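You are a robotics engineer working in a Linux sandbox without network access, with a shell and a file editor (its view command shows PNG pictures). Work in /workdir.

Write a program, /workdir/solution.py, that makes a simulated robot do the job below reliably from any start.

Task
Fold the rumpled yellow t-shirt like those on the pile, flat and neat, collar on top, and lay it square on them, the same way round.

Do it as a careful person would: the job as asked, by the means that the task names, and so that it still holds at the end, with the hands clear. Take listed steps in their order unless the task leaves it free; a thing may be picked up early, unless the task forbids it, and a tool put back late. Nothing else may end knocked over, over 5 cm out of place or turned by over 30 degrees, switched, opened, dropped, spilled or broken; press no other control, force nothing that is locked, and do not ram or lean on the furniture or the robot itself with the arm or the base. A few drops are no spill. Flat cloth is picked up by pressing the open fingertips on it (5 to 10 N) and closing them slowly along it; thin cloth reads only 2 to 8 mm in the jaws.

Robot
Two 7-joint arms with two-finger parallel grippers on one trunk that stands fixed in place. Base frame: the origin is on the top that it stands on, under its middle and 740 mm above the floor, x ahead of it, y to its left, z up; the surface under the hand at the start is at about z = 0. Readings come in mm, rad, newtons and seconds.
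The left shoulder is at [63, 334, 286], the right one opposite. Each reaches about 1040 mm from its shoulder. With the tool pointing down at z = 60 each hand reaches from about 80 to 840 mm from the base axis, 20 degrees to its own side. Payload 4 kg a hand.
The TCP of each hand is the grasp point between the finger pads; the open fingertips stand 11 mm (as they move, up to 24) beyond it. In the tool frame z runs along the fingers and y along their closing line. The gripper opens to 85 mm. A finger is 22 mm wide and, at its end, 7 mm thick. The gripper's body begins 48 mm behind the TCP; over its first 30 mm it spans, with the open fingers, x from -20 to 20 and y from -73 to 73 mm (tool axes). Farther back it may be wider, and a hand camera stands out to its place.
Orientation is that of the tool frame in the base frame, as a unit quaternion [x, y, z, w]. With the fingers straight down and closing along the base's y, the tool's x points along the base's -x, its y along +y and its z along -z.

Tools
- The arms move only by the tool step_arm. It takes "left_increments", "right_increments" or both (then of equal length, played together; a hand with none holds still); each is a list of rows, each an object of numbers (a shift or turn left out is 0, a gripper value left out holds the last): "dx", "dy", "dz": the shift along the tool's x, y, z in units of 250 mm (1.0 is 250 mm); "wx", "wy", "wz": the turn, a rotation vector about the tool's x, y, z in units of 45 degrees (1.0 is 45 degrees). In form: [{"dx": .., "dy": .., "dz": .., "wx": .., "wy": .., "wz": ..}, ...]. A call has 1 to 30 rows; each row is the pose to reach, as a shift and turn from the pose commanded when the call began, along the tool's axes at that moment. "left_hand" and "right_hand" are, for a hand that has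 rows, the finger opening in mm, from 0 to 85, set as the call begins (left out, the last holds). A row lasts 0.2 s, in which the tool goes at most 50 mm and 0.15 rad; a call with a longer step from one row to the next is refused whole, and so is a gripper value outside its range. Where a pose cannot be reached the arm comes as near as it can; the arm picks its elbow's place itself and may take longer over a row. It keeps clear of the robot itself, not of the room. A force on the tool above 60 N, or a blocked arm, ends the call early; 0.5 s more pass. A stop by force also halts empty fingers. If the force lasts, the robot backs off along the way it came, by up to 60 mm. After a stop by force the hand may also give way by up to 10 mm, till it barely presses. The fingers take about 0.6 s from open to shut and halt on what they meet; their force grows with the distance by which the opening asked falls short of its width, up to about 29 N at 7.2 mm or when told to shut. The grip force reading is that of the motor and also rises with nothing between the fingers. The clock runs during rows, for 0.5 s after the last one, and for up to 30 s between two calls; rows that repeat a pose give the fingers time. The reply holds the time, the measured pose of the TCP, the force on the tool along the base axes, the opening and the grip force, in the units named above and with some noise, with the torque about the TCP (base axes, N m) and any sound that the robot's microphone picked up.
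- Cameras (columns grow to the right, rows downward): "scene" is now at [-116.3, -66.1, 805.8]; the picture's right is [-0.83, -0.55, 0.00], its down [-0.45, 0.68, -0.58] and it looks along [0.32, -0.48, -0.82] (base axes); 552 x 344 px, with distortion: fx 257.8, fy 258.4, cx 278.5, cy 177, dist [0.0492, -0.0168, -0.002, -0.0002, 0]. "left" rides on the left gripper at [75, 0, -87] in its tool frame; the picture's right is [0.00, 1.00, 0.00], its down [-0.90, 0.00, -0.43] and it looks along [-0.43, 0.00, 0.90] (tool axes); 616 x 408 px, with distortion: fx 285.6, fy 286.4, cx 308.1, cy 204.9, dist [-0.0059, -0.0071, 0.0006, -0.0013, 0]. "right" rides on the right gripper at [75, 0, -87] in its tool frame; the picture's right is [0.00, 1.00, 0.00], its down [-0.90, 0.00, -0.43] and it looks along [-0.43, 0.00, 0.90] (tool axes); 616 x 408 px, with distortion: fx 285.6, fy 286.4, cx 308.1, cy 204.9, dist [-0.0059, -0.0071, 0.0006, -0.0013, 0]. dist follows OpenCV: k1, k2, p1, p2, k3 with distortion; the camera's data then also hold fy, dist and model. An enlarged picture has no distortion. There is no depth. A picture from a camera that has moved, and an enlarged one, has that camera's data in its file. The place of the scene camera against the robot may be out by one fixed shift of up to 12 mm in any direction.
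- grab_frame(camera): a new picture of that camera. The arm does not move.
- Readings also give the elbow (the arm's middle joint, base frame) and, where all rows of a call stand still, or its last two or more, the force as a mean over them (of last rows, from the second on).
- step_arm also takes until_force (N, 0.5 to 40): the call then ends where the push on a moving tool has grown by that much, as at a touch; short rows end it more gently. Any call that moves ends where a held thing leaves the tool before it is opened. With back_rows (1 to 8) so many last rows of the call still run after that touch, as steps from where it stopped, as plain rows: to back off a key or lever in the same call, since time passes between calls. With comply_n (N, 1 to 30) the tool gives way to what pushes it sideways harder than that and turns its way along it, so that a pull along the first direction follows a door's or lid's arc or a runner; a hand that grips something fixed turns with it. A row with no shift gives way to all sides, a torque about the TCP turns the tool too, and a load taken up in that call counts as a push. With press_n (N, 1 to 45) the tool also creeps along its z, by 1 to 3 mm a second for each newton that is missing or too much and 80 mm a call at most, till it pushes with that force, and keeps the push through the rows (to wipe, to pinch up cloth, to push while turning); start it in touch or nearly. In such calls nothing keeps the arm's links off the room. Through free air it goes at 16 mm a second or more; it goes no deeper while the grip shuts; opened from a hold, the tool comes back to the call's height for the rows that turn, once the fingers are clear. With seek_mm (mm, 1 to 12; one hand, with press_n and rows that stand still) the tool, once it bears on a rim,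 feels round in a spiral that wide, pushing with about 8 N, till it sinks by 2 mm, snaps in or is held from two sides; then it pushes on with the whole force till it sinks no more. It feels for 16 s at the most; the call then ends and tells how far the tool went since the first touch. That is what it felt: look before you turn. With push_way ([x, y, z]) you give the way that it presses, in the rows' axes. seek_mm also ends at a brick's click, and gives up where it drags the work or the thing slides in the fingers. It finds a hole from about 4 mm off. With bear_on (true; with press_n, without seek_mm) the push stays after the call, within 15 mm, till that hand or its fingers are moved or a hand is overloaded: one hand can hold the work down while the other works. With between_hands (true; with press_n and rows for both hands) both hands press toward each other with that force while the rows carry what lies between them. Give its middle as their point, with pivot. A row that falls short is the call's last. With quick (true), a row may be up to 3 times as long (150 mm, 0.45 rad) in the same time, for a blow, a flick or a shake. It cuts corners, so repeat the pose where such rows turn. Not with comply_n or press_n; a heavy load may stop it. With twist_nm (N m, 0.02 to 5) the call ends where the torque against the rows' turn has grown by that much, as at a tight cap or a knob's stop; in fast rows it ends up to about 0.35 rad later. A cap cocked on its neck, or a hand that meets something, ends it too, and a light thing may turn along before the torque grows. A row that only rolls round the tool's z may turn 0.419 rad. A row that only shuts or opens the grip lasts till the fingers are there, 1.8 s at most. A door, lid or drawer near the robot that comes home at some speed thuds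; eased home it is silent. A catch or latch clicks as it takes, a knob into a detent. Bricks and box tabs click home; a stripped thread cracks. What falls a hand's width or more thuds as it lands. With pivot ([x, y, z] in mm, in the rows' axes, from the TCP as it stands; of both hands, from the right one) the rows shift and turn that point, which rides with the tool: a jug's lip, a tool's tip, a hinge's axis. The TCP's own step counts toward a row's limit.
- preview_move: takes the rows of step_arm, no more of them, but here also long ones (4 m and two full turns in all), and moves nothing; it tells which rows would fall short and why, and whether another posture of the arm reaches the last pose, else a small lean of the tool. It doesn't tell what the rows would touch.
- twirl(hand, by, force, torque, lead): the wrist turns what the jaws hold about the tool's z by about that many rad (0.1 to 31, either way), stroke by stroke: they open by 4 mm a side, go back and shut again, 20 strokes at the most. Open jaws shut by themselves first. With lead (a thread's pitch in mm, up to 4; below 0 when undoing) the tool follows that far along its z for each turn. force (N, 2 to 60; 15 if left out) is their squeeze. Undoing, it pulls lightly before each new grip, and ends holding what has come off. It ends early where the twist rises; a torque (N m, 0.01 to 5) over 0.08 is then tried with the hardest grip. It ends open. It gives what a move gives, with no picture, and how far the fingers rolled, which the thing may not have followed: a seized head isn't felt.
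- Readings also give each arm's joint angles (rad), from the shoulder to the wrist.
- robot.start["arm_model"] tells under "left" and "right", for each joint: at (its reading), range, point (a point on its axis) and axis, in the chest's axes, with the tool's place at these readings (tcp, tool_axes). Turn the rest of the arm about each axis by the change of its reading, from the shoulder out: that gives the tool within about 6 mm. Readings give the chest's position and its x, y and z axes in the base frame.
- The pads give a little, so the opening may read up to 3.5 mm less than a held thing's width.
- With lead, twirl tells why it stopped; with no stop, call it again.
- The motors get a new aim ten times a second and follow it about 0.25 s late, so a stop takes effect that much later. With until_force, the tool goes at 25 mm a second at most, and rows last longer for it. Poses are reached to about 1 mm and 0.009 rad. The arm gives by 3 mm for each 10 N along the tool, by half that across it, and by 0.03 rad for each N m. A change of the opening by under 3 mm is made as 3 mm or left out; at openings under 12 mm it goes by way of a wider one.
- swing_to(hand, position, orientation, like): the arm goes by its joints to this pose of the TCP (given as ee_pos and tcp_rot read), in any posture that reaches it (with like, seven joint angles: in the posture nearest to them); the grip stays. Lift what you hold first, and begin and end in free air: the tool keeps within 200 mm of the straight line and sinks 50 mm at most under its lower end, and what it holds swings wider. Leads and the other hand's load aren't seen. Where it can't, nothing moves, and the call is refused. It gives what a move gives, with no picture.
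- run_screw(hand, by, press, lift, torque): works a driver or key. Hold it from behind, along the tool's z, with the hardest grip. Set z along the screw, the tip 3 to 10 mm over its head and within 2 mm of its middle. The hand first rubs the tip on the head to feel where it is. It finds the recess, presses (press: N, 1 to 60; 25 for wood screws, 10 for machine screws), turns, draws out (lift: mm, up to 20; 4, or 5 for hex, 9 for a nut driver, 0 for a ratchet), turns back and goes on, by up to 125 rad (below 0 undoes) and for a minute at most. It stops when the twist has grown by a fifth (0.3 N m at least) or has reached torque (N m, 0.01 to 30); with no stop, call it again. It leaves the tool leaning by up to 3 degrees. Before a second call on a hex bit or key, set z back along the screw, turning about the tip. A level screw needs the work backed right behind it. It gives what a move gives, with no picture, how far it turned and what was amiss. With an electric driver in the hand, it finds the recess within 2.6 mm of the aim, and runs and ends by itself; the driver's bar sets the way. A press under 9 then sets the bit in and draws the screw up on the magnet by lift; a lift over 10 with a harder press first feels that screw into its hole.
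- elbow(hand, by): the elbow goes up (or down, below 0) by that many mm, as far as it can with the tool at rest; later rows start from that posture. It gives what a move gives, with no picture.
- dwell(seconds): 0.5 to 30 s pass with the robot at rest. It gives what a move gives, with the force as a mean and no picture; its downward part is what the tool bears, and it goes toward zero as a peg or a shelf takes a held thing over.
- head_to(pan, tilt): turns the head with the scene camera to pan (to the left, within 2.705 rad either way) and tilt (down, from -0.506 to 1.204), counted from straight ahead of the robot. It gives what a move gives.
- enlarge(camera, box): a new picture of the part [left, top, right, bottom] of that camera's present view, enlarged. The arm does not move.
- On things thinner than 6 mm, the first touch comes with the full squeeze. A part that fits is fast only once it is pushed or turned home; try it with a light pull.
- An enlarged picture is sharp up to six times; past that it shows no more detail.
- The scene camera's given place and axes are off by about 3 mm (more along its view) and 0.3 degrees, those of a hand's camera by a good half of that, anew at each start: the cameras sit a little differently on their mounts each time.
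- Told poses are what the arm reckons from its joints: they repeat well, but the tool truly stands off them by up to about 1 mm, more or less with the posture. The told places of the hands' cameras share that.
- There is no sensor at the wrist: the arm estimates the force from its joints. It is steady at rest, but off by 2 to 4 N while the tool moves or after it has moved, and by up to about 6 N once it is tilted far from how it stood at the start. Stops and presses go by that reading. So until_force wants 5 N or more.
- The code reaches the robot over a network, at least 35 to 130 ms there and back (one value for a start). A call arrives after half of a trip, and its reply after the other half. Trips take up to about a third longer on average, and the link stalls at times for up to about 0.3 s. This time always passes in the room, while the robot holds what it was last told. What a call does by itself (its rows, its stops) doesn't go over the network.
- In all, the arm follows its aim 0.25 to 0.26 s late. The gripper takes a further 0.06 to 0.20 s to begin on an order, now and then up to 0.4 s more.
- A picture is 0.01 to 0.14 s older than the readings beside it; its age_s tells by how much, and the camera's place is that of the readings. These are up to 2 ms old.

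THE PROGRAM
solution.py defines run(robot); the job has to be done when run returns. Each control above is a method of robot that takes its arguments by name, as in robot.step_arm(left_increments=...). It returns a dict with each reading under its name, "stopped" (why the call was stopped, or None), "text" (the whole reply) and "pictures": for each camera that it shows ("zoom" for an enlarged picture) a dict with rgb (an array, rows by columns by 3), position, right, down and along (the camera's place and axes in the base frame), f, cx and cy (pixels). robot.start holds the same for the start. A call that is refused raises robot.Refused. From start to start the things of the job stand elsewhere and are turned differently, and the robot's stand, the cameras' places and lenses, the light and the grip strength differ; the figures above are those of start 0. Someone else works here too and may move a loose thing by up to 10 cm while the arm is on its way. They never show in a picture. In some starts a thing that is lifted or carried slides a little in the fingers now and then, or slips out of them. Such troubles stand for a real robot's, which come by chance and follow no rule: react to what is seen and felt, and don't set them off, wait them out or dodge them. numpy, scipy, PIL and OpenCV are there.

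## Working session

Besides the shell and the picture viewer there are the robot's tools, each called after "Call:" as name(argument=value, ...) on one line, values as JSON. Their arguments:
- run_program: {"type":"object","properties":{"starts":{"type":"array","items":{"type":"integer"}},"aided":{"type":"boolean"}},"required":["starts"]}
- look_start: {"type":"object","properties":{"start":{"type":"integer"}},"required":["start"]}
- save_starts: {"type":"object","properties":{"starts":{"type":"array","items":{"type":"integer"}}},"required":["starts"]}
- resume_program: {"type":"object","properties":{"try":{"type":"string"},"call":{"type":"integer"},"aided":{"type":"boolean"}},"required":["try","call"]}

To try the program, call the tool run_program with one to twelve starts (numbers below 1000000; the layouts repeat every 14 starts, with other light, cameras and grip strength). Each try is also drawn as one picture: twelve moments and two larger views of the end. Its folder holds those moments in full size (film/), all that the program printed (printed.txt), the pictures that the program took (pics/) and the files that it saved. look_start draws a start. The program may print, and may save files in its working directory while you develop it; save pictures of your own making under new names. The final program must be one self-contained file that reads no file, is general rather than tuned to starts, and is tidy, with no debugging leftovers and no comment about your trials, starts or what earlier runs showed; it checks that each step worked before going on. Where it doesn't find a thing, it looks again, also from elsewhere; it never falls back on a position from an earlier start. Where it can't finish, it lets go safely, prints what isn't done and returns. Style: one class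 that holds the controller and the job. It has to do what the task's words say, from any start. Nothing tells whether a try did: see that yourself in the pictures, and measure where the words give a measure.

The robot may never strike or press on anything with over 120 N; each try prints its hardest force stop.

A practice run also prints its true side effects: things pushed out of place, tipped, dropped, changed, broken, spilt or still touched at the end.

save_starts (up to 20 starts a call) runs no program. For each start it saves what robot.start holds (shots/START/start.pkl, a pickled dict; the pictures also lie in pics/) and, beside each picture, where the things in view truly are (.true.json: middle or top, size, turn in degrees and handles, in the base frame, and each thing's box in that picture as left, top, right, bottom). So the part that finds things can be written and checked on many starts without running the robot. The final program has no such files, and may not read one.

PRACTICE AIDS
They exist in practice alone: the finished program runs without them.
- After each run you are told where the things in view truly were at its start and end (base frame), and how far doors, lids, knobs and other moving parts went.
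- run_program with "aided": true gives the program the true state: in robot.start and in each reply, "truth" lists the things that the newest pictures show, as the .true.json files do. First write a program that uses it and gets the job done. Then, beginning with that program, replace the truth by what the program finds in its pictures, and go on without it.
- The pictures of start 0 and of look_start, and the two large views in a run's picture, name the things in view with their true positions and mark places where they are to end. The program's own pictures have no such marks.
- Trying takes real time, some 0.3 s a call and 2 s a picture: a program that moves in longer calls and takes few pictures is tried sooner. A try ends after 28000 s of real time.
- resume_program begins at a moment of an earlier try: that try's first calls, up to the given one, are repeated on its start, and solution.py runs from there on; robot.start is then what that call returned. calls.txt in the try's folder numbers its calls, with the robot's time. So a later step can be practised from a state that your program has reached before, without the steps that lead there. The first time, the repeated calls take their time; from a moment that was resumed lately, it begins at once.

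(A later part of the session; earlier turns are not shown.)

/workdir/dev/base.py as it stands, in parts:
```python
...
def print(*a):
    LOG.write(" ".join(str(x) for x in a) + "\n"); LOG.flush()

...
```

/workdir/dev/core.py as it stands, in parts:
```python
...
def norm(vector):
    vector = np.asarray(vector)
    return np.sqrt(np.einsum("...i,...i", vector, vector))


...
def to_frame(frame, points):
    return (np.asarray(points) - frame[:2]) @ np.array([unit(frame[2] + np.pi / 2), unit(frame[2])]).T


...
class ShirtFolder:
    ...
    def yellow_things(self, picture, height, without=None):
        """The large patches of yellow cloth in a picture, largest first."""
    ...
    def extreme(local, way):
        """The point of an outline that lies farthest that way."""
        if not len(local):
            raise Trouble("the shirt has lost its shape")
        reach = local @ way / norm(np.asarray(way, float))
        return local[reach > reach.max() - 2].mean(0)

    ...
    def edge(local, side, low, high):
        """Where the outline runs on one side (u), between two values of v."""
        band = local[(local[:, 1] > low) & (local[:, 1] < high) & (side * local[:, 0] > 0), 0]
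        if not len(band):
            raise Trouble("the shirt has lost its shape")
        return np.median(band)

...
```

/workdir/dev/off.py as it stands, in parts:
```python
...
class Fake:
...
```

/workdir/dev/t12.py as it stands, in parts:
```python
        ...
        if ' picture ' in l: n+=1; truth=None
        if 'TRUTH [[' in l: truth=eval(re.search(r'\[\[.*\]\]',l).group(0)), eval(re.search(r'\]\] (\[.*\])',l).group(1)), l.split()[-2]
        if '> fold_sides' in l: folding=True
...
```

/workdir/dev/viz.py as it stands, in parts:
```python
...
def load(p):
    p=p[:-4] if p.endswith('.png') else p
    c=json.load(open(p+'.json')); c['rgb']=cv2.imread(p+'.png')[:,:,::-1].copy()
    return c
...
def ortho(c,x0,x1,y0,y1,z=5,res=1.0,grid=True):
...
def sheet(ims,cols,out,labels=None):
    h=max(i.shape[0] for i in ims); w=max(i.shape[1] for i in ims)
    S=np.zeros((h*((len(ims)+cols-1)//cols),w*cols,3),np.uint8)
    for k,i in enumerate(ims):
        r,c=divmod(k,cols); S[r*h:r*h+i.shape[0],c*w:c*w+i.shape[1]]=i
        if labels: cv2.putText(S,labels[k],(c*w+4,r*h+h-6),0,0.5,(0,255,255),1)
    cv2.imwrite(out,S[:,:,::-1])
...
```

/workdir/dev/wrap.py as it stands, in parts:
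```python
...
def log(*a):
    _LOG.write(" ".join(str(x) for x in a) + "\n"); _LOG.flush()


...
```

View /workdir/v/s.png

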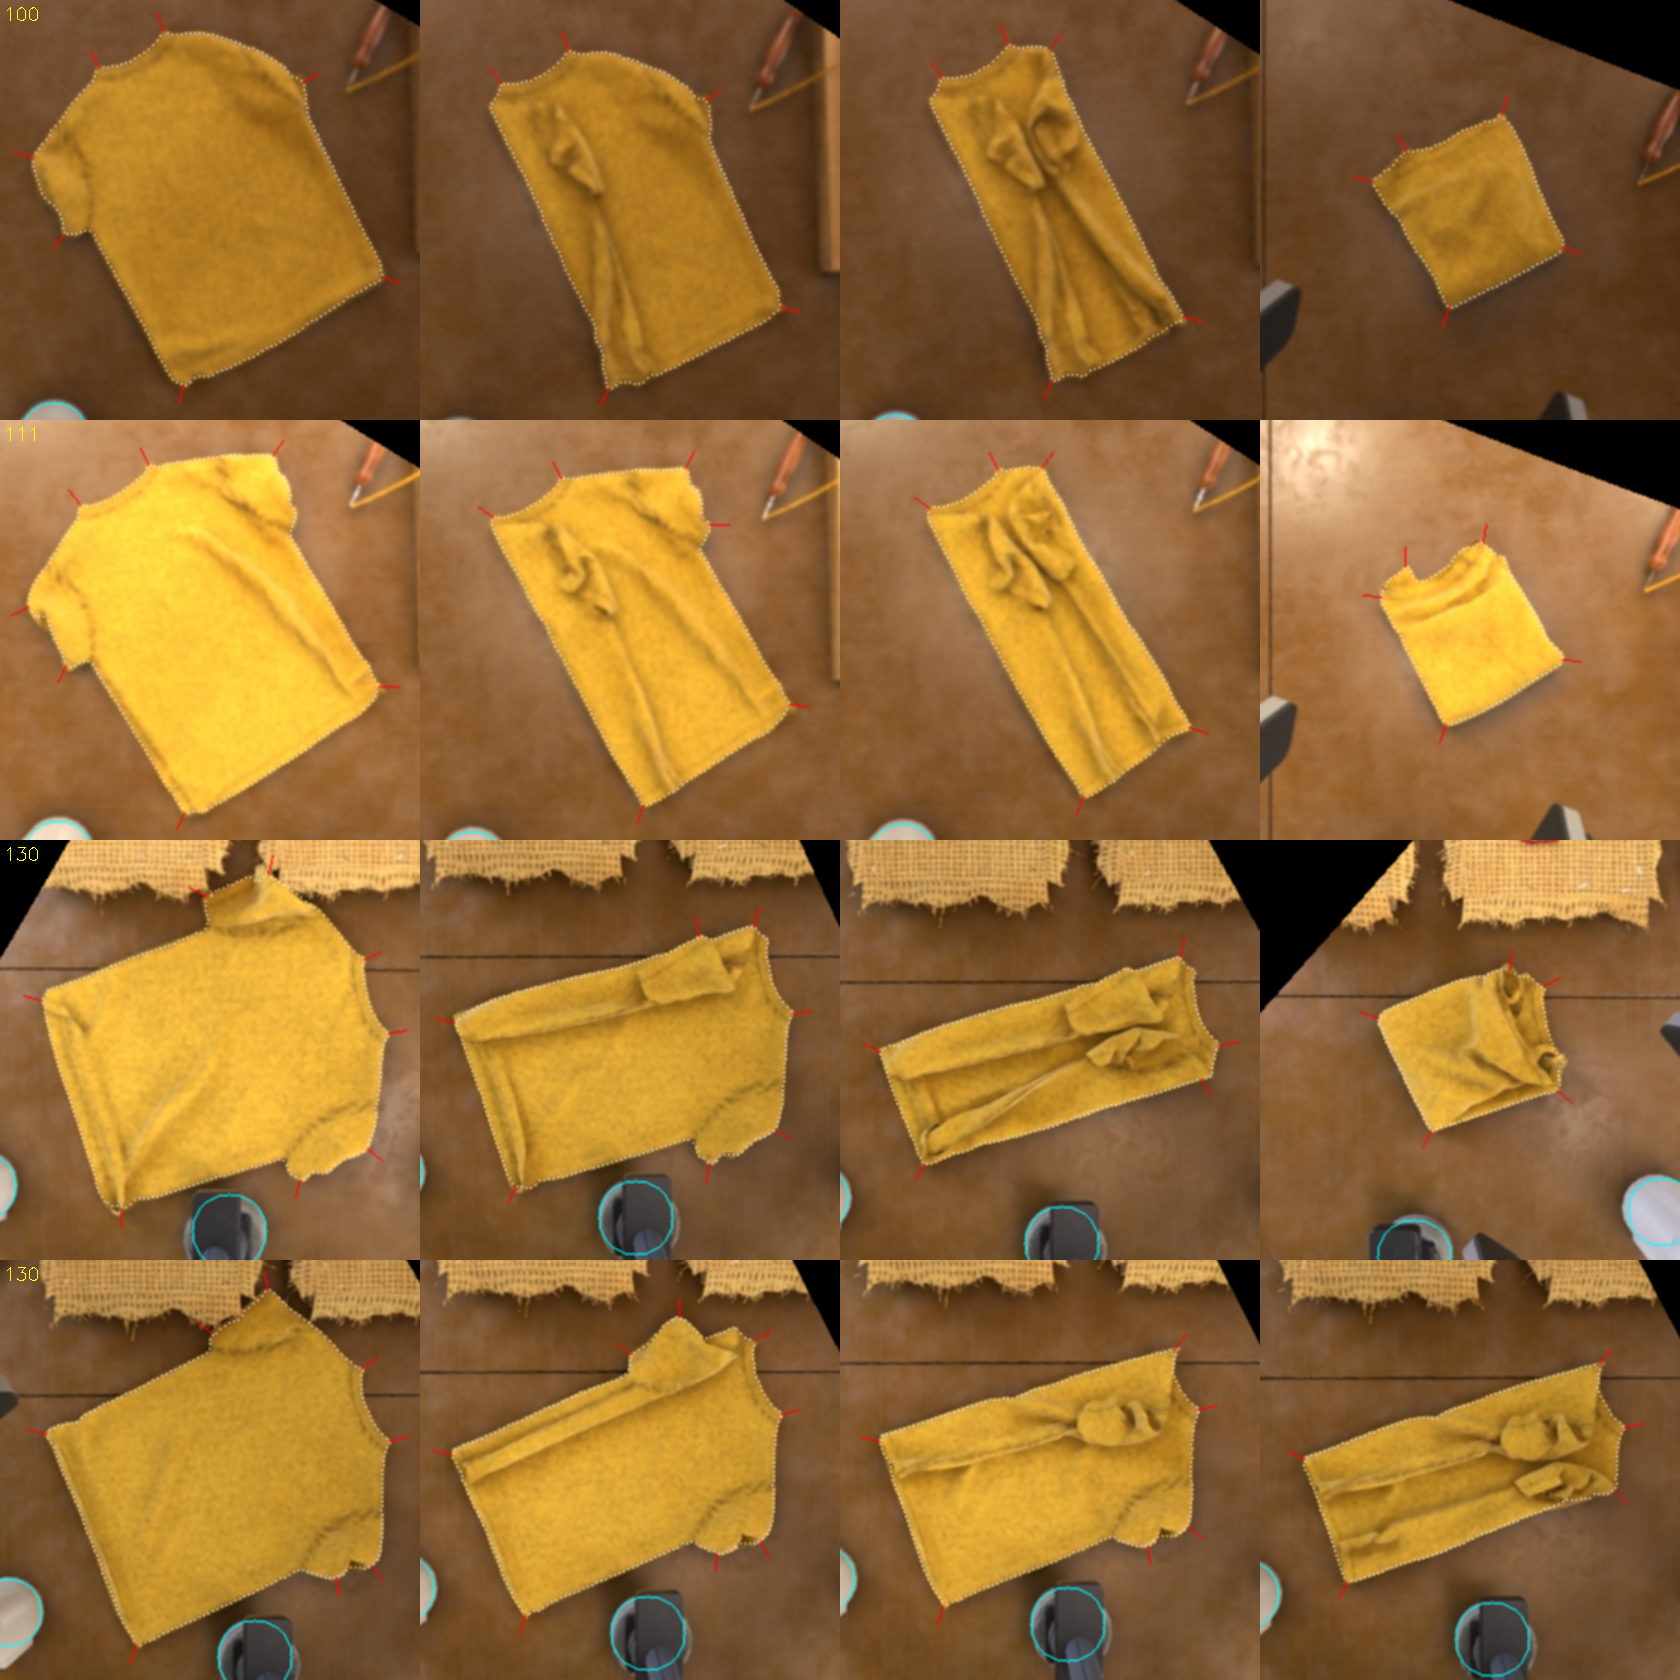

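```bash
cd /workdir; cat dev/t36.py; cat dev/off.py
```

```text
import sys,re; sys.path.insert(0,'/workdir/dev')
from off import *
ims=[];nm=[]
for d in sorted(g for a in sys.argv[1:] for g in glob.glob(f'/workdir/runs/{a}_start*')):
    if not os.path.exists(d+'/log.txt'): continue
    fs=[x for x in sorted(glob.glob(f'{d}/pics/*.png'),key=lambda p:int(os.path.basename(p).split('_')[0])) if '/000_' not in x]
    L=open(f'{d}/log.txt').read().split('\n'); n=-1; side=None
    f=ShirtFolder(Fake(0)); wait=False
    for i,l in enumerate(L):
        if ' picture ' in l: n+=1
        if '> fold_sides' in l: fr=np.array(re.findall(r'\[([^\]]*)\]',l)[-1].split(),float); side=-1; sl=re.findall(r'sleeves=([-\d.]+)',''.join(L[:i]))[-1]
        if '> fold (' in l and 'the side' in l: side=-side; wait=True
        if 'TROUBLE' in l: wait=False
        if '< find_shirt' in l and wait:
            wait=False; half=92.5
            mid=np.array(re.search(r'middle=\[([^\]]*)\]',l)[1].split(),float)
            th=f.yellow_things(load(fs[n]),8)
            if not th: continue
            sh=min(th,key=lambda t:norm(t.middle-mid)); sh.depth=depth_map(sh.mask)
            pat=f.pattern(half,half if side<0 else 1000); fr=f.fit(sh,pat[abs(pat[:,0])<=HALF_BODY],fr)[0]
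            loc=to_frame(fr,sh.outline); u,v=f.extreme(loc,(side,0)); e=[side*f.edge(loc,side,*b) for b in ((30,100),(130,220),(280,360))]
            out=side*u-e[1]
            print(os.path.basename(d),side,'sleeves',sl,'max %.0f at v %.0f'%(side*u,v),'edges',np.round(e),'out %.0f'%out,'***' if out>14 else '')
            if out>12:
                im=ortho(load(fs[n]),mid[0]-280,mid[0]+280,mid[1]-280,mid[1]+280,z=8,res=1.5,grid=False); ims.append(im); nm.append(f'{os.path.basename(d)} {side} {out:.0f}')
if ims: sheet(ims,5,'/workdir/v/s.png',nm)
import sys,pickle,time; sys.path.insert(0,'/workdir/dev')
from viz import *
import core
from core import *
np.set_printoptions(precision=2,suppress=True,linewidth=200)
class Fake:
    def __init__(s,n): s.start=pickle.load(open(f'/workdir/shots/{n%14}/start.pkl','rb'))
    def dwell(s,**k): return s.start
def setup(s,talk=False):
    f=ShirtFolder(Fake(s))
    pic=load(sorted(glob.glob(f'/workdir/runs/009_start{s}/pics/*_scene.png'))[-1])
    th=f.yellow_things(pic,30)
    if talk: print(s,[(np.round(t.middle),int(t.area),round(float(t.squareness),2),t.ink) for t in th])
    pile=max(th,key=lambda t:t.ink); heap=min(th,key=lambda t:t.ink)
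    fr,size=f.packet_frame(pile,bearing(np.array(pile.box[0])-pile.emblem))
    tr=json.load(open(f'/workdir/shots/{s}/pics/000_scene.true.json'))['things']
    fr[:2]=[o for o in tr if o['name'].startswith('folded')][0]['centre'][:2]
    f.pile=SimpleNamespace(frame=fr,size=np.array([185.,223]),top=38,ink=4700,emblem=np.array([0,-35.]))
    if talk: print(fr,size)
    f.map_table(pic,heap); f.shirt_at=heap.middle
    return f,heap,pic
def up(v,x0=-150,x1=990,y0=-800,y1=860):
    i=lambda a,o:int((a-o)/2)
    return np.ascontiguousarray(v[i(y0,-1000):i(y1,-1000),i(x0,-250):i(x1,-250)].transpose(1,0,2)[::-1,::-1])
def px(p): return tuple(int(round(a)) for a in (np.asarray(p)[:2]-ORIGIN)/CELL)
```

```bash
cd /workdir; export OMP_NUM_THREADS=1; cat > dev/t39.py <<'P'
import sys,re; sys.path.insert(0,'/workdir/dev')
from off import *
f=ShirtFolder(Fake(0)); out=[]
def neck(loc):
    # the collar's two points: highest on each side of the middle
    return [f.extreme(loc[(s*loc[:,0]>20)&(s*loc[:,0]<85)],(-0.12*s,1)) for s in (1,-1)]
for d in sorted(g for a in sys.argv[1:] for g in glob.glob(f'/workdir/runs/{a}_start*')):
    fs=[x for x in sorted(glob.glob(f'{d}/pics/*.png'),key=lambda p:int(os.path.basename(p).split('_')[0])) if '/000_' not in x]
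    L=open(f'{d}/log.txt').read().split('\n'); n=-1; seq=None
    for i,l in enumerate(L):
        if ' picture ' in l: n+=1
        if 'TRUTH [[' in l: tn=np.array(re.findall(r'\]\] \[([^\]]*)\]',l)[0].split(','),float)[:2]
        if '< find_shirt' in l:
            last=(n,np.array(re.search(r'middle=\[([^\]]*)\]',l)[1].split(),float),tn)
            if seq is not None: seq.append(last)
        if '> fold_sides' in l: fr=np.array(re.findall(r'\[([^\]]*)\]',l)[-1].split(),float); seq=[last]
        if '> fold_in_half' in l and seq and len(seq)==3:
            row=[];locs=[]
            for k,(m,mid,t) in enumerate(seq):
                sh=min(f.yellow_things(load(fs[m]),8 if k else 5),key=lambda t:norm(t.middle-mid)); loc=to_frame(fr,sh.outline); locs.append(loc)
                a,b=neck(loc)
                row.append([(a[0]+b[0])/2,a[0]-b[0],to_frame(fr,t)[0]]+[f.edge(loc,s,*band) for s in (1,-1) for band in ((30,100),(150,215),(280,360))])
            row=np.array(row); out.append((d,fr,locs,row))
            print(os.path.basename(d)[:12].ljust(12),int(d.split('start')[1])%14,'|'.join(' '.join('%4.0f'%x for x in r) for r in row),'| off %.0f'%(row[2,0]-(row[2,5]+row[2,8])/2)); seq=None
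pickle.dump(out,open('/tmp/folds.pkl','wb'))
P
python3 dev/t39.py 039 040 2>&1 | sort -k2,2n
```

```text
039_start57  1    1   95   -2  157  160  229 -159 -160 -182|  11   97    9   93   94   97 -152 -153 -176|  11   95    7   86   92   97  -87  -81  -75 | off -0
039_start58  2   -1   97   -1  157  157  192 -159 -158 -193|   5   98    6  101   91   89 -149 -149 -189|   0  102    1   91   87   88  -82  -85  -92 | off 3
040_start100 2    2   95    1  158  156  196 -155 -156 -178|   7   98    5   88   87   82 -150 -150 -172|   4  100    2   82   84   81  -96  -90  -92 | off 10
040_start100 2   -3   98   -2  161  160  190 -158 -164 -167|  -0   97   -0  102   91   81 -144 -153 -163|  -5   97   -5   94   85   77  -84  -87  -91 | off 2
039_start59  3    2   97    4  160  152  181 -154 -160 -198|   3   96    5  105   89   78 -141 -152 -194|   2   95    2   98   87   78  -84  -85  -90 | off 8
039_start59  3    4  100    8  157  157  197 -157 -157 -192|   7   99   10  102   90   80 -147 -150 -190|   3  101    5   95   90   81  -81  -90  -98 | off 11
039_start60  4   -3  100   -7  157  159  159 -160 -159 -198|   2   99   -1   95   93   88 -154 -153 -195|  -3   99   -7   90   89   83  -81  -79  -82 | off -4
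040_start116 4    2   92    3  153  154  181 -155 -157 -193|   5   90    7  109  109  109 -152 -154 -191|  12   82    5  101  104  109  -90  -78  -67 | off -9
040_start130 4    2  101    2  153  158  203 -154 -158 -190|  13   98   11  106   99   93 -146 -151 -187|   5   99    3   96   92   85  -71  -78  -81 | off 3
040_start144 4    6   97    0  158  158  182 -158 -159 -178|   9   96    5   95   98  107 -150 -152 -175|   5  100    2   86   95  106  -82  -76  -65 | off -15
040_start158 4    7   80    2  153  157  182 -156 -155 -198|  12   91   11   90  100  114 -152 -149 -193|  18   93   15   77   98  120  -93  -79  -66 | off -9
039_start61  5   -4   99   -2  156  158  196 -158 -155 -196|  -5   93    1   92   86   86 -154 -153 -195|  -4   95   -1   91   90   89  -85  -89  -91 | off -3
039_start62  6    3  102    3  155  157  189 -156 -156 -190|   8  100    9   88   86   81 -148 -149 -186|   5  101    5   79   81   79  -92  -92  -88 | off 9
040_start104 6    0   95    5  156  157  203 -161 -159 -199|  -0   88    9   92   91   86 -158 -156 -196|   2   96    6   81   86   84  -93  -91  -86 | off 4
039_start63  7   -4   96    1  161  158  198 -159 -160 -201|   3   93    7   88   86   85 -149 -151 -194|   1   95    4   79   81   83  -93  -92  -88 | off 4
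040_start105 7    7   83    4  158  161  191 -162 -160 -187|   7   92    6  103   93   89 -155 -154 -187|   4   96    5   99   94   92  -86  -85  -85 | off 1
039_start64  8    3   97    4  159  158  199 -159 -160 -216|   4   99    5   90   87   83 -155 -156 -213|   7  101    7   83   84   85  -89  -87  -84 | off 7
040_start106 8    2   89    1  159  158  200 -157 -160 -194|   1   91   -0   96   87   78 -144 -151 -191|   7   95    7   89   85   85  -79  -80  -80 | off 4
039_start66  10    1   97    1  157  158  208 -157 -158 -177|   6   97    4   93   93   90 -150 -152 -172|  10   94    6   78   86   90  -95  -87  -80 | off 5
039_start66  10   -4   99   -7  159  156  187 -160 -158 -191|  -1   95   -5   91   84   81 -154 -153 -188| -10   93  -16   82   78   74  -92  -91  -92 | off -0
040_start108 10   -1  103   -4  154  156  186 -153 -156 -189|   2   98   -2   90   88   83 -148 -152 -187|  -2  101   -5   77   81   80  -86  -86  -87 | off 2
040_start108 10   -4   98   -5  153  158  196 -158 -156 -189|  -3   97   -5  102   95   90 -154 -153 -190|  -4   98   -6   97   92   88  -77  -80  -84 | off -6
039_start67  11    1   96    2  158  157  197 -156 -160 -225|   8   97   12   87   85   86 -152 -154 -220|  13   99   12   87   91   94  -90  -82  -79 | off 6
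039_start67  11   -2   99    2  156  158  196 -158 -156 -196|   6   95    4   91   89   85 -147 -148 -191|   3   92    3   85   86   86  -92  -84  -78 | off -1
040_start109 11   -2   98   -3  157  156  181 -156 -156 -198|  -1   96   -0   91   84   77 -147 -149 -196|  -5   98   -4   82   79   74  -92  -96 -105 | off 10
040_start111 13    9  103   11  156  156  184 -156 -156 -189|  12  102   15   90   84   78 -147 -149 -186|   3  100    6   81   78   73  -94  -93  -96 | off 15
040_start111 13   -3  100    2  159  158  186 -159 -159 -198|  -1  102    2   99   82   75 -151 -155 -196|  -6  101   -3   84   74   71  -88  -93  -98 | off 7
```

```bash
cd /workdir; for s in 108 144 158; do echo == $s; grep -E 'TRUTH pile|CORNERS|> turn_over|> misfit|> pat|TROUBLE' runs/040_start$s/log.txt | grep -B3 -A6 -m1 '> turn_over' | cut -c1-200; done; sed -n '200,222p' runs/040_start144/calls.txt | cut -c1-120
```

```text
== 108
    CORNERS [[206, -35, 13], [276, -209, 9], [435, -142, 21], [364, 30, 19]] [323.0, -87.0, 14.0]
    TRUTH pile [447.0, -317.0, 31.0] 0.0
    TRUTH pile [455.0, -306.0, 10.0] 0.0
[664s 2495r] > turn_over ({area=34992.00 box=((326.62, -90.29), (179.49, 211.62), 21.94) middle=[323. -83.] squareness=0.92 ink=0.00}, [326.62 -90.29  -1.19])
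[699s 2767r] > pat ()
[774s 3546r] > misfit ()
    CORNERS [[355, -252, 39], [328, -482, 7], [485, -468, 4], [481, -272, 49]] [401.0, -392.0, 41.0]
    TRUTH pile [448.0, -318.0, 31.0] -1.0
    TRUTH pile [457.0, -307.0, 10.0] -1.0
  TROUBLE in misfit the print of the shirt does not lie like those on the pile
== 144
    CORNERS [[156, -5, 8], [271, -169, 31], [408, -66, 9], [298, 90, 19]] [277.0, -37.0, 13.0]
    TRUTH pile [348.0, -323.0, 31.0] 0.0
    TRUTH pile [352.0, -311.0, 10.0] 1.0
[512s 2083r] > turn_over ({area=37460.00 box=((284.86, -36.77), (190.01, 213.51), 32.28) middle=[278. -33.] squareness=0.92 ink=0.00}, [284.86 -36.77  -1.01])
[546s 2407r] > pat ()
[621s 3212r] > misfit ()
    CORNERS [[210, -478, 19], [378, -479, 9], [411, -288, 48], [253, -251, 42]] [301.0, -389.0, 42.0]
    TRUTH pile [349.0, -325.0, 31.0] -1.0
    TRUTH pile [353.0, -312.0, 10.0] 1.0
  TROUBLE in misfit the print of the shirt does not lie like those on the pile
== 158
    CORNERS [[178, -41, 19], [318, -199, 30], [437, -86, 8], [317, 67, 15]] [300.0, -62.0, 14.0]
    TRUTH pile [348.0, -352.0, 31.0] 1.0
    TRUTH pile [351.0, -341.0, 10.0] 1.0
[620s 2473r] > turn_over ({area=37504.00 box=((307.49, -73.58), (187.84, 216.12), 36.25) middle=[305.34 -66.9 ] squareness=0.92 ink=0.00}, [307.49 -73.58  -0.94])
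[655s 2744r] > pat ()
[730s 3179r] > misfit ()
    CORNERS [[251, -240, 29], [245, -468, 50], [417, -453, 64], [414, -257, 47]] [325.0, -366.0, 52.0]
    TRUTH pile [351.0, -355.0, 31.0] 0.0
    TRUTH pile [356.0, -345.0, 10.0] 0.0
  TROUBLE in misfit the print of the shirt does not lie like those on the pile
200 510.4 s step_arm
201 511.2 s step_arm
202 511.2 s grab_frame
203 512.3 s step_arm
204 516.8 s swing_to
205 519.6 s swing_to
206 521.3 s step_arm
207 523.6 s step_arm
208 524.8 s step_arm
209 525.9 s step_arm
210 527.8 s step_arm
211 532.3 s step_arm
212 534.4 s step_arm
213 539.2 s step_arm
214 540.5 s step_arm
215 541.7 s step_arm
216 545.7 s step_arm
217 551.5 s swing_to
218 558.1 s swing_to
219 559.4 s step_arm
220 561.3 s step_arm
221 562.5 s step_arm
222 566.0 s step_arm
```

```bash
cd /workdir; echo == 158; awk '/TROUBLE in attempt/{c=1} c' runs/040_start158/log.txt | grep -vE '^  #|NOTE' | cut -c1-220 | head -24; echo == 144; awk '/> clear_pile/{c=1} c' runs/040_start144/log.txt | cut -c1-220 | sed -n '1,32p' | grep -v NOTE
```

```text
== 158
  TROUBLE in attempt the print of the shirt does not lie like those on the pile
[738s 3193r] > let_go ()
[741s 3197r] > return_pile ()
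[741s 3197r] > slide ([ 360.54 -496.48    1.61])
[741s 3197r] > push ([ 360.54 -496.48    1.61])
[762s 3261r] > locate_pile (None)
    TRUTH [[286, -434, 43], [436, -441, 53], [324, -447, 53], [346, -520, 49]] [314, -384, 38] 0.3 74.0
    CORNERS [[266, -388, 29], [268, -617, 47], [438, -597, 64], [428, -400, 47]] [343.0, -512.0, 52.0]
    TRUTH pile [370.0, -500.0, 31.0] 2.0
    TRUTH pile [372.0, -490.0, 10.0] 1.0
   < locate_pile [204.3 245.5]
   state namespace(frame=array([ 349.74, -495.07,    1.62]), size=array([184.16, 224.96]), top=34.48220899842935, ink=4812.0, emblem=array([  1.08, -36.69])) [166.   200.    -1.25] [252.   0.]
[770s 3273r] > slide ([ 580.35 -487.32    1.61])
[770s 3273r] > push ([ 580.35 -487.32    1.61])
  TROUBLE in push the side of the pile is out of reach
[770s 3273r] > let_go ()
[772s 3277r] > locate_pile (None)
    TRUTH [[286, -434, 43], [436, -441, 53], [324, -447, 53], [346, -520, 49]] [314, -384, 38] 0.3 74.0
    CORNERS [[266, -388, 29], [268, -617, 47], [438, -597, 64], [428, -400, 47]] [343.0, -512.0, 52.0]
    TRUTH pile [370.0, -500.0, 31.0] 2.0
    TRUTH pile [372.0, -490.0, 10.0] 1.0
   < locate_pile [204.53 245.05]
   state namespace(frame=array([ 349.76, -494.96,    1.63]), size=array([184.16, 224.96]), top=34.48220899842935, ink=4812.0, emblem=array([  1.08, -36.69])) [166.   200.    -1.25] [252.   0.]
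[777s 3286r] > push ([ 580.35 -487.32    1.61])
== 144
[688s 3439r] > clear_pile ()
  #287 [714.1] swin 0 {'hand': 'right'} |r [241, -386, 540] F=[0.4, -0.2, 1.5] w=84.8 g=0.1 j=[-0.3, -0.5, 0.0, 1.5, 0.0, 1.8, 0.0] 
  #288 [715.0] step 2 {'quick': True, 'right_hand': 85.0} |r [402, -437, 540] F=[0.4, 0.6, 1.2] w=84.8 g=0.1 j=[-0.3, -0.2, 0.0, 1.4, -0.0, 1.5, 0.0] 
  #289 [715.8] step 1 {} |r [402, -436, 540] F=[0.5, 0.4, 1.0] w=84.8 g=0.0 j=[-0.3, -0.2, 0.0, 1.4, -0.0, 1.5, 0.0] 
  #290 picture {'camera': 'right'}
    TRUTH [[500, -453, 23], [598, -461, 46], [568, -465, 55], [497, -507, 44]] [554, -417, 43] 0.27 70.0
    CORNERS [[503, -403, 42], [462, -628, 20], [630, -629, 6], [661, -436, 48]] [552.0, -540.0, 42.0]
  #291 [716.8] step 2 {'quick': True} |r [241, -387, 540] F=[-0.4, 0.0, 2.5] w=84.8 g=0.0 j=[-0.3, -0.5, 0.0, 1.5, 0.0, 1.8, -0.0] 
[717s 3468r] > draw_out ((573.00, -433.76, 77.10, 1.57))
[717s 3468r] > pinch ({cost=457.22}, 40)
  #292 [725.9] swin 0 {'hand': 'right'} |r [240, -368, 540] F=[0.2, -0.5, 1.1] w=84.8 g=0.0 j=[-0.5, -0.4, -0.0, 1.4, -0.1, 1.8, -2.6] 
  #293 [728.1] step 4 {'quick': True, 'right_hand': 40.0} |r [566, -437, 491] F=[1.0, -0.5, 0.5] w=40.0 g=0.0 j=[-0.4, 0.4, -0.0, 0.9, -0.2, 1.7, -2.7] 
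  #294 [731.9] step 10 {} |r [562, -433, 156] F=[1.3, -0.5, 2.2] w=39.6 g=0.0 j=[-0.2, 0.4, 0.1, 2.1, -1.2, 0.2, -1.7] 
  #295 [732.9] step 2 {} |r [562, -434, 133] F=[-0.3, -0.4, 2.1] w=39.6 g=0.1 j=[-0.2, 0.5, 0.1, 2.1, -1.1, 0.2, -1.8] 
  #296 [735.9] step 8 {'until_force': 9} |r [564, -434, 76] F=[-0.4, -0.7, 1.8] w=39.6 g=0.0 j=[-0.2, 0.6, 0.1, 2.0, -1.1, 0.2, -1.8] 
  #297 [737.0] step 3 {'press_n': 7} |r [566, -434, 73] F=[-0.5, -1.1, 2.2] w=39.6 g=0.0 j=[-0.2, 0.6, 0.1, 2.0, -1.1, 0.2, -1.8] 
  #298 [738.4] step 2 {'press_n': 7, 'right_hand': 0.0} |r [567, -434, 71] F=[0.9, -0.1, 1.7] w=0.0 g=29.2 j=[-0.2, 0.6, 0.1, 2.0, -1.1, 0.2, -1.8] 
  TROUBLE in pinch a pinch did not catch the cloth
  TROUBLE in draw_out a pinch did not catch the cloth
  TROUBLE in clear_pile a pinch did not catch the cloth
  TROUBLE in attempt a pinch did not catch the cloth
[738s 3503r] > let_go ()
  #299 [740.1] step 2 {'left_hand': 85.0, 'right_hand': 85.0} |l [217, 437, 540] F=[0.2, 1.1, -0.5] w=85.1 g=0.1 j=[-0.6, -0.4, 0.0, 1.5, -0.0, 1.8, 0.0] |r [567, -434, 71] F=[1.0, 0.1, 1.7] w=85.1 g=0.1 j=[-0.2, 0.6, 0.
  #300 [746.8] step 20 {} |l [210, 434, 540] F=[0.6, 2.1, -2.0] w=85.1 g=0.0 j=[-0.6, -0.4, 0.0, 1.5, -0.0, 1.8, 0.0] |r [242, -367, 541] F=[0.0, -1.3, 1.4] w=85.1 g=0.0 j=[-0.5, -0.4, -0.0, 1.4, -0.2, 1.9, -2.6] 
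[747s 3521r] > return_pile ()
END 3521.400625228882
```

```bash
cd /workdir; echo == 116; grep -E ' > |F=\[[^]]*[0-9]{2}\.' runs/040_start116/log.txt | grep -vE 'find_shirt|> pinch|> lift|> smooth|> open_up' | cut -c1-200 | head -44; python3 - <<'P'
import json,glob,os
for p in sorted(glob.glob('/workdir/runs/040_start116/pics/*.png')): print(os.path.basename(p),end=' ')
P
```

```text
== 116
[5s 4r] > survey ()
[24s 23r] > measure_pile ([ 583. -487.])
[37s 41r] > attempt ()
[37s 41r] > choose_work_place ()
[37s 143r] > spread_out ()
[63s 164r] > draw_out ((256.90, -373.56, 28, 2.18))
[108s 411r] > choose_pair (({point=[288. 274.] fill=0.22}, {point=[204. -80.] fill=0.30}, {point=[ 336. -180.] fill=0.31}, {point=[ 252. -126.] fill=0.39}, {point=[374. 174.] fill=0.41}, {point=[262. 
[134s 505r] > lay_down (457.60, 330)
[134s 506r] > finish_lay ({cost=14.81}, [249.5   8. ])
[164s 579r] > lay_face_down (((165.81, 193.04, 28, 3.03), (134.08, -85.08, 28, 3.03)), True, False, True)
[198s 714r] > finish_lay ({cost=35.77}, [247.77  11.76])
[221s 805r] > lay_face_down (((302.15, 254.65, 28, 1.96), (39.86, 147.45, 28, 1.96)), True, True, False)
[256s 985r] > finish_lay ({cost=30.57}, [247.77  11.76])
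[284s 1087r] > lay_face_down (((411.28, -80.36, 28, -0.78), (158.71, -173.02, 28, -1.68)), False, False, False)
[284s 1087r] > lay_face_down (((303.17, 250.88, 28, 1.96), (34.17, 140.47, 28, 1.96)), True, False, False)
[314s 1215r] > finish_lay ({cost=31.52}, [247.77  11.76])
[341s 1302r] > fold_sides ({area=137136.00 box=((231.17, 23.11), (394.15, 442.76), 21.99) middle=[238.79  37.92] squareness=0.79 ink=0.00}, [161.49 223.32  -1.2 ])
[341s 1302r] > fold ({cost=72.04}, 26, the side)
[389s 1411r] > fold ({cost=15.41}, 26, the side)
[427s 1652r] > fold_in_half ({area=77720.00 box=((253.72, 35.89), (194.74, 445.16), 25.87) middle=[239.48  35.44] squareness=0.90 ink=0.00}, [159.13 230.52  -1.14])
[427s 1652r] > fold ({cost=76.41}, 38, the hem)
[465s 1796r] > check_packet (-1.14)
[477s 1807r] > stack ({area=37884.00 box=((297.91, -62.04), (195.15, 210.79), 23.96) middle=[294.58 -60.63] squareness=0.92 ink=0.00}, [297.91 -62.04  -1.15])
[477s 1807r] > locate_pile (arr(max 1))
[485s 1818r] > choose_route ({area=37884.00 box=((297.91, -62.04), (195.15, 210.79), 23.96) middle=[294.58 -60.63] squareness=0.92 ink=0.00}, dict)
[485s 1826r] > slide ([ 381.49 -494.77    1.61], arr(max 1))
[485s 1826r] > push ([ 381.49 -494.77    1.61])
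[510s 1850r] > locate_pile (arr(max 1))
[517s 1860r] > slide ([ 373.84 -314.93    1.61], arr(max 1))
[517s 1860r] > push ([ 373.84 -314.93    1.61])
[535s 1880r] > locate_pile (arr(max 1))
[541s 1888r] > turn_over ({area=37884.00 box=((297.91, -62.04), (195.15, 210.79), 23.96) middle=[294.58 -60.63] squareness=0.92 ink=0.00}, [297.91 -62.04  -1.15])
[574s 2157r] > pat ()
[645s 2654r] > misfit ()
[653s 2664r] > return_pile ()
[653s 2664r] > slide ([ 381.49 -494.77    1.61])
[653s 2664r] > push ([ 381.49 -494.77    1.61])
[675s 2731r] > locate_pile (None)
[684s 2741r] > slide ([ 581.31 -486.26    1.61])
[684s 2741r] > push ([ 581.31 -486.26    1.61])
[701s 2798r] > locate_pile (None)
[708s 2806r] > locate_pile ()
000_left.png 000_right.png 000_scene.png 009_scene.png 014_right.png 020_right.png 026_right.png 051_left.png 076_left.png 082_left.png 108_left.png 131_left.png 153_left.png 173_left.png 193_left.png 215_right.png 221_right.png 235_right.png 249_right.png 307_right.png 321_right.png 335_right.png 340_right.png 
```

```bash
cd /workdir; export OMP_NUM_THREADS=1; rm -f v/s.png; python3 - <<'P'
import sys; sys.path.insert(0,'dev')
from viz import *
fs=sorted(glob.glob('runs/040_start116/pics/*.png'))
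fs=[f for f in fs if '000_' not in f and 'scene' not in f][2:14]
ims=[ortho(load(f),0,750,-450,350,z=15,res=2.0,grid=False) for f in fs]
sheet(ims,4,'/workdir/v/s.png',[os.path.basename(f) for f in fs])
P
```

```text
(no output)
```

View /workdir/v/s.png

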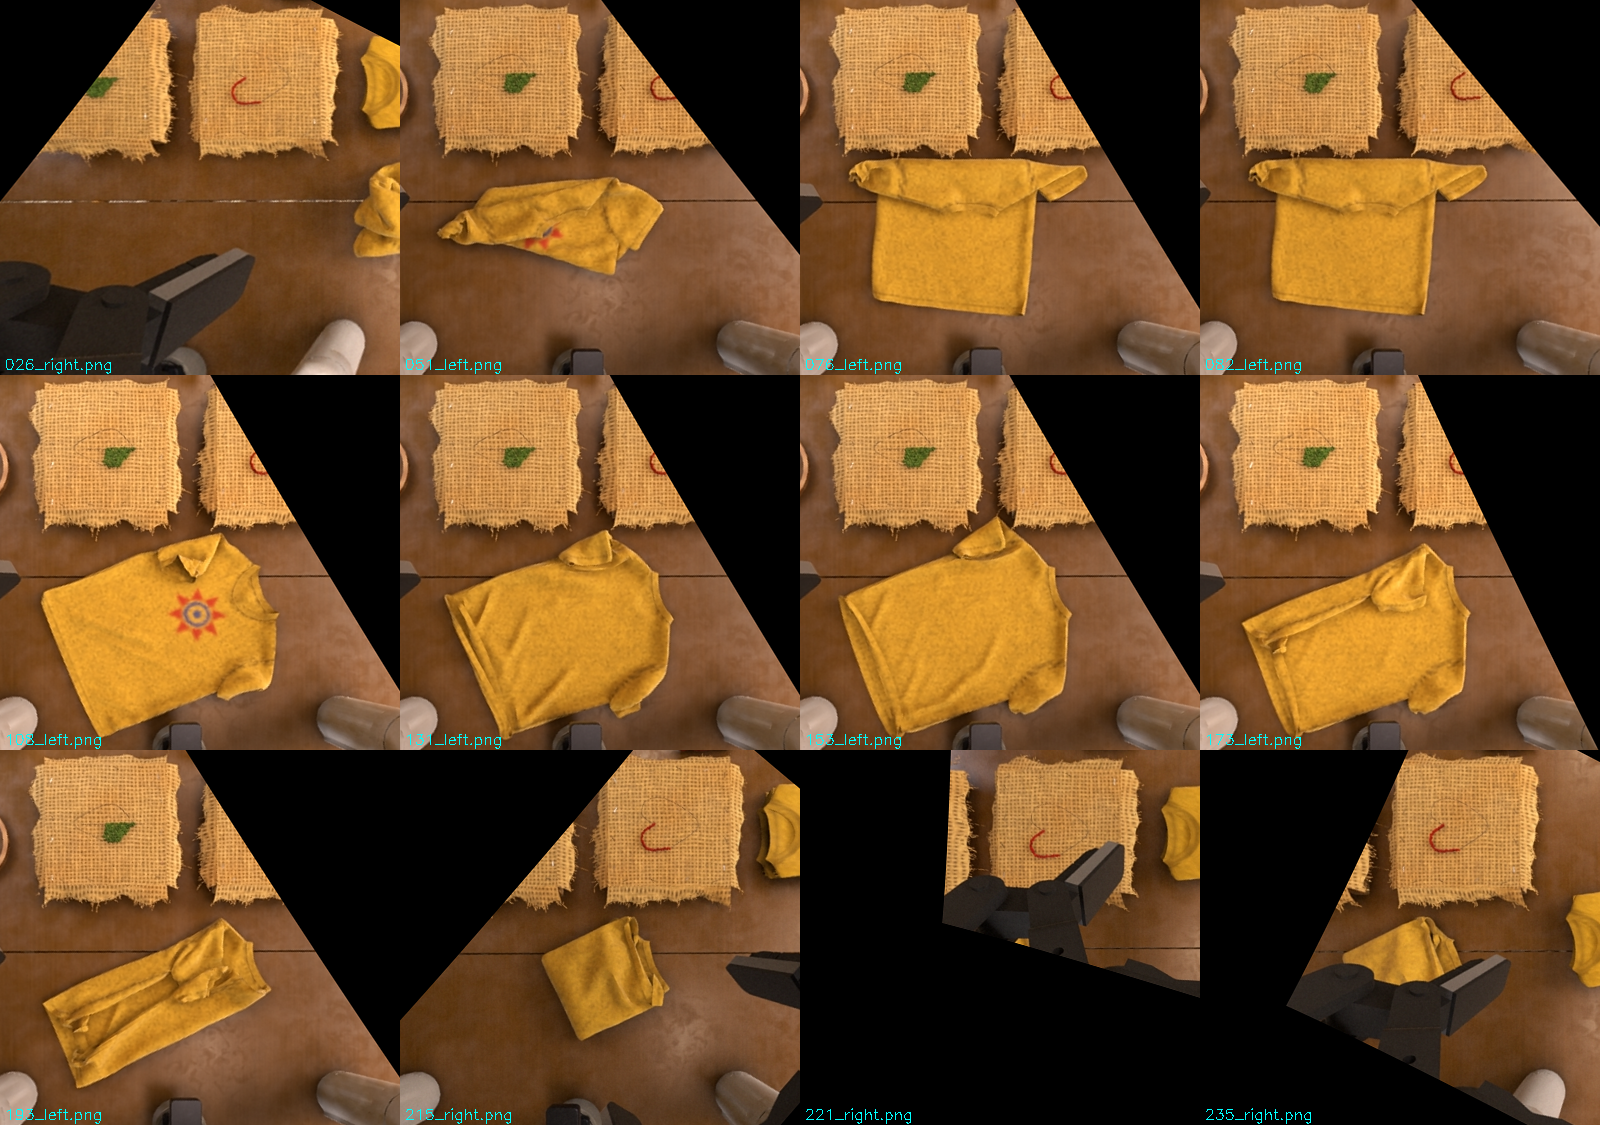

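```bash
cd /workdir; export OMP_NUM_THREADS=1; rm -f v/s.png; python3 - <<'P'
import sys; sys.path.insert(0,'dev')
from viz import *
fs=sorted(glob.glob('runs/040_start116/pics/*.png'))
fs=[f for f in fs if '000_' not in f and 'scene' not in f][-7:]
ims=[ortho(load(f),150,800,-650,0,z=45,res=1.7,grid=False) for f in fs]
sheet(ims,4,'/workdir/v/s.png',[os.path.basename(f) for f in fs])
P
awk '/> slide \(\[ 373/{c=1} c{print; if(/locate_pile/) exit}' runs/040_start116/log.txt | grep '^  #' | cut -c1-150; grep -E 'TRUTH pile.*31.0' runs/040_start116/log.txt | tr '\n' ' '
```

```text
  #198 [519.3] swin 0 {'hand': 'right'} |r [193, -456, 540] F=[0.2, 1.4, -3.0] w=84.9 g=0.1 j=[-1.1, -0.4, 0.0, 1.5, -0.2, 1.8, -0.5] 
  #199 [521.4] step 3 {'quick': True, 'right_hand': 85.0} |r [395, -647, 491] F=[-0.8, 0.0, -2.1] w=84.9 g=0.2 j=[-0.9, 0.3, -0.1, 0.9, -0.1, 1.8, -0.
  #200 [523.8] step 9 {} |r [398, -647, 99] F=[-0.1, 1.2, -0.5] w=84.9 g=0.0 j=[-0.8, 0.6, -0.1, 1.7, 0.1, 0.8, -0.9] 
  #201 [524.7] step 2 {} |r [398, -647, 75] F=[-1.0, -0.2, 1.0] w=84.9 g=0.0 j=[-0.8, 0.7, -0.1, 1.8, 0.1, 0.7, -0.9] 
  #202 [528.3] step 8 {'until_force': 9} |r [398, -647, 18] F=[-0.2, -0.3, -0.3] w=84.9 g=0.1 j=[-0.8, 0.8, -0.1, 1.8, 0.1, 0.6, -0.9] 
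  #203 [530.8] step 10 {} |r [378, -438, 18] F=[-0.9, -4.7, -0.9] w=84.9 g=0.1 j=[-0.4, 0.6, -0.0, 2.2, 0.1, 0.3, -1.3] 
  #204 [532.2] step 4 {} |r [380, -461, 98] F=[-1.4, 0.9, -1.5] w=84.9 g=0.1 j=[-0.4, 0.4, -0.1, 2.1, 0.0, 0.6, -1.2] 
  #205 [534.6] step 6 {'quick': True} |r [229, -402, 540] F=[1.8, 0.4, -0.7] w=84.9 g=0.1 j=[-0.6, -0.4, 0.1, 1.4, -0.2, 1.9, -1.0] 
    TRUTH pile [582.0, -485.0, 31.0] 1.0     TRUTH pile [582.0, -485.0, 31.0] 1.0     TRUTH pile [377.0, -497.0, 31.0] 7.0     TRUTH pile [366.0, -320.0, 31.0] 1.0     TRUTH pile [380.0, -500.0, 31.0] 4.0     TRUTH pile [584.0, -495.0, 31.0] 1.0     TRUTH pile [584.0, -495.0, 31.0] 1.0 
```

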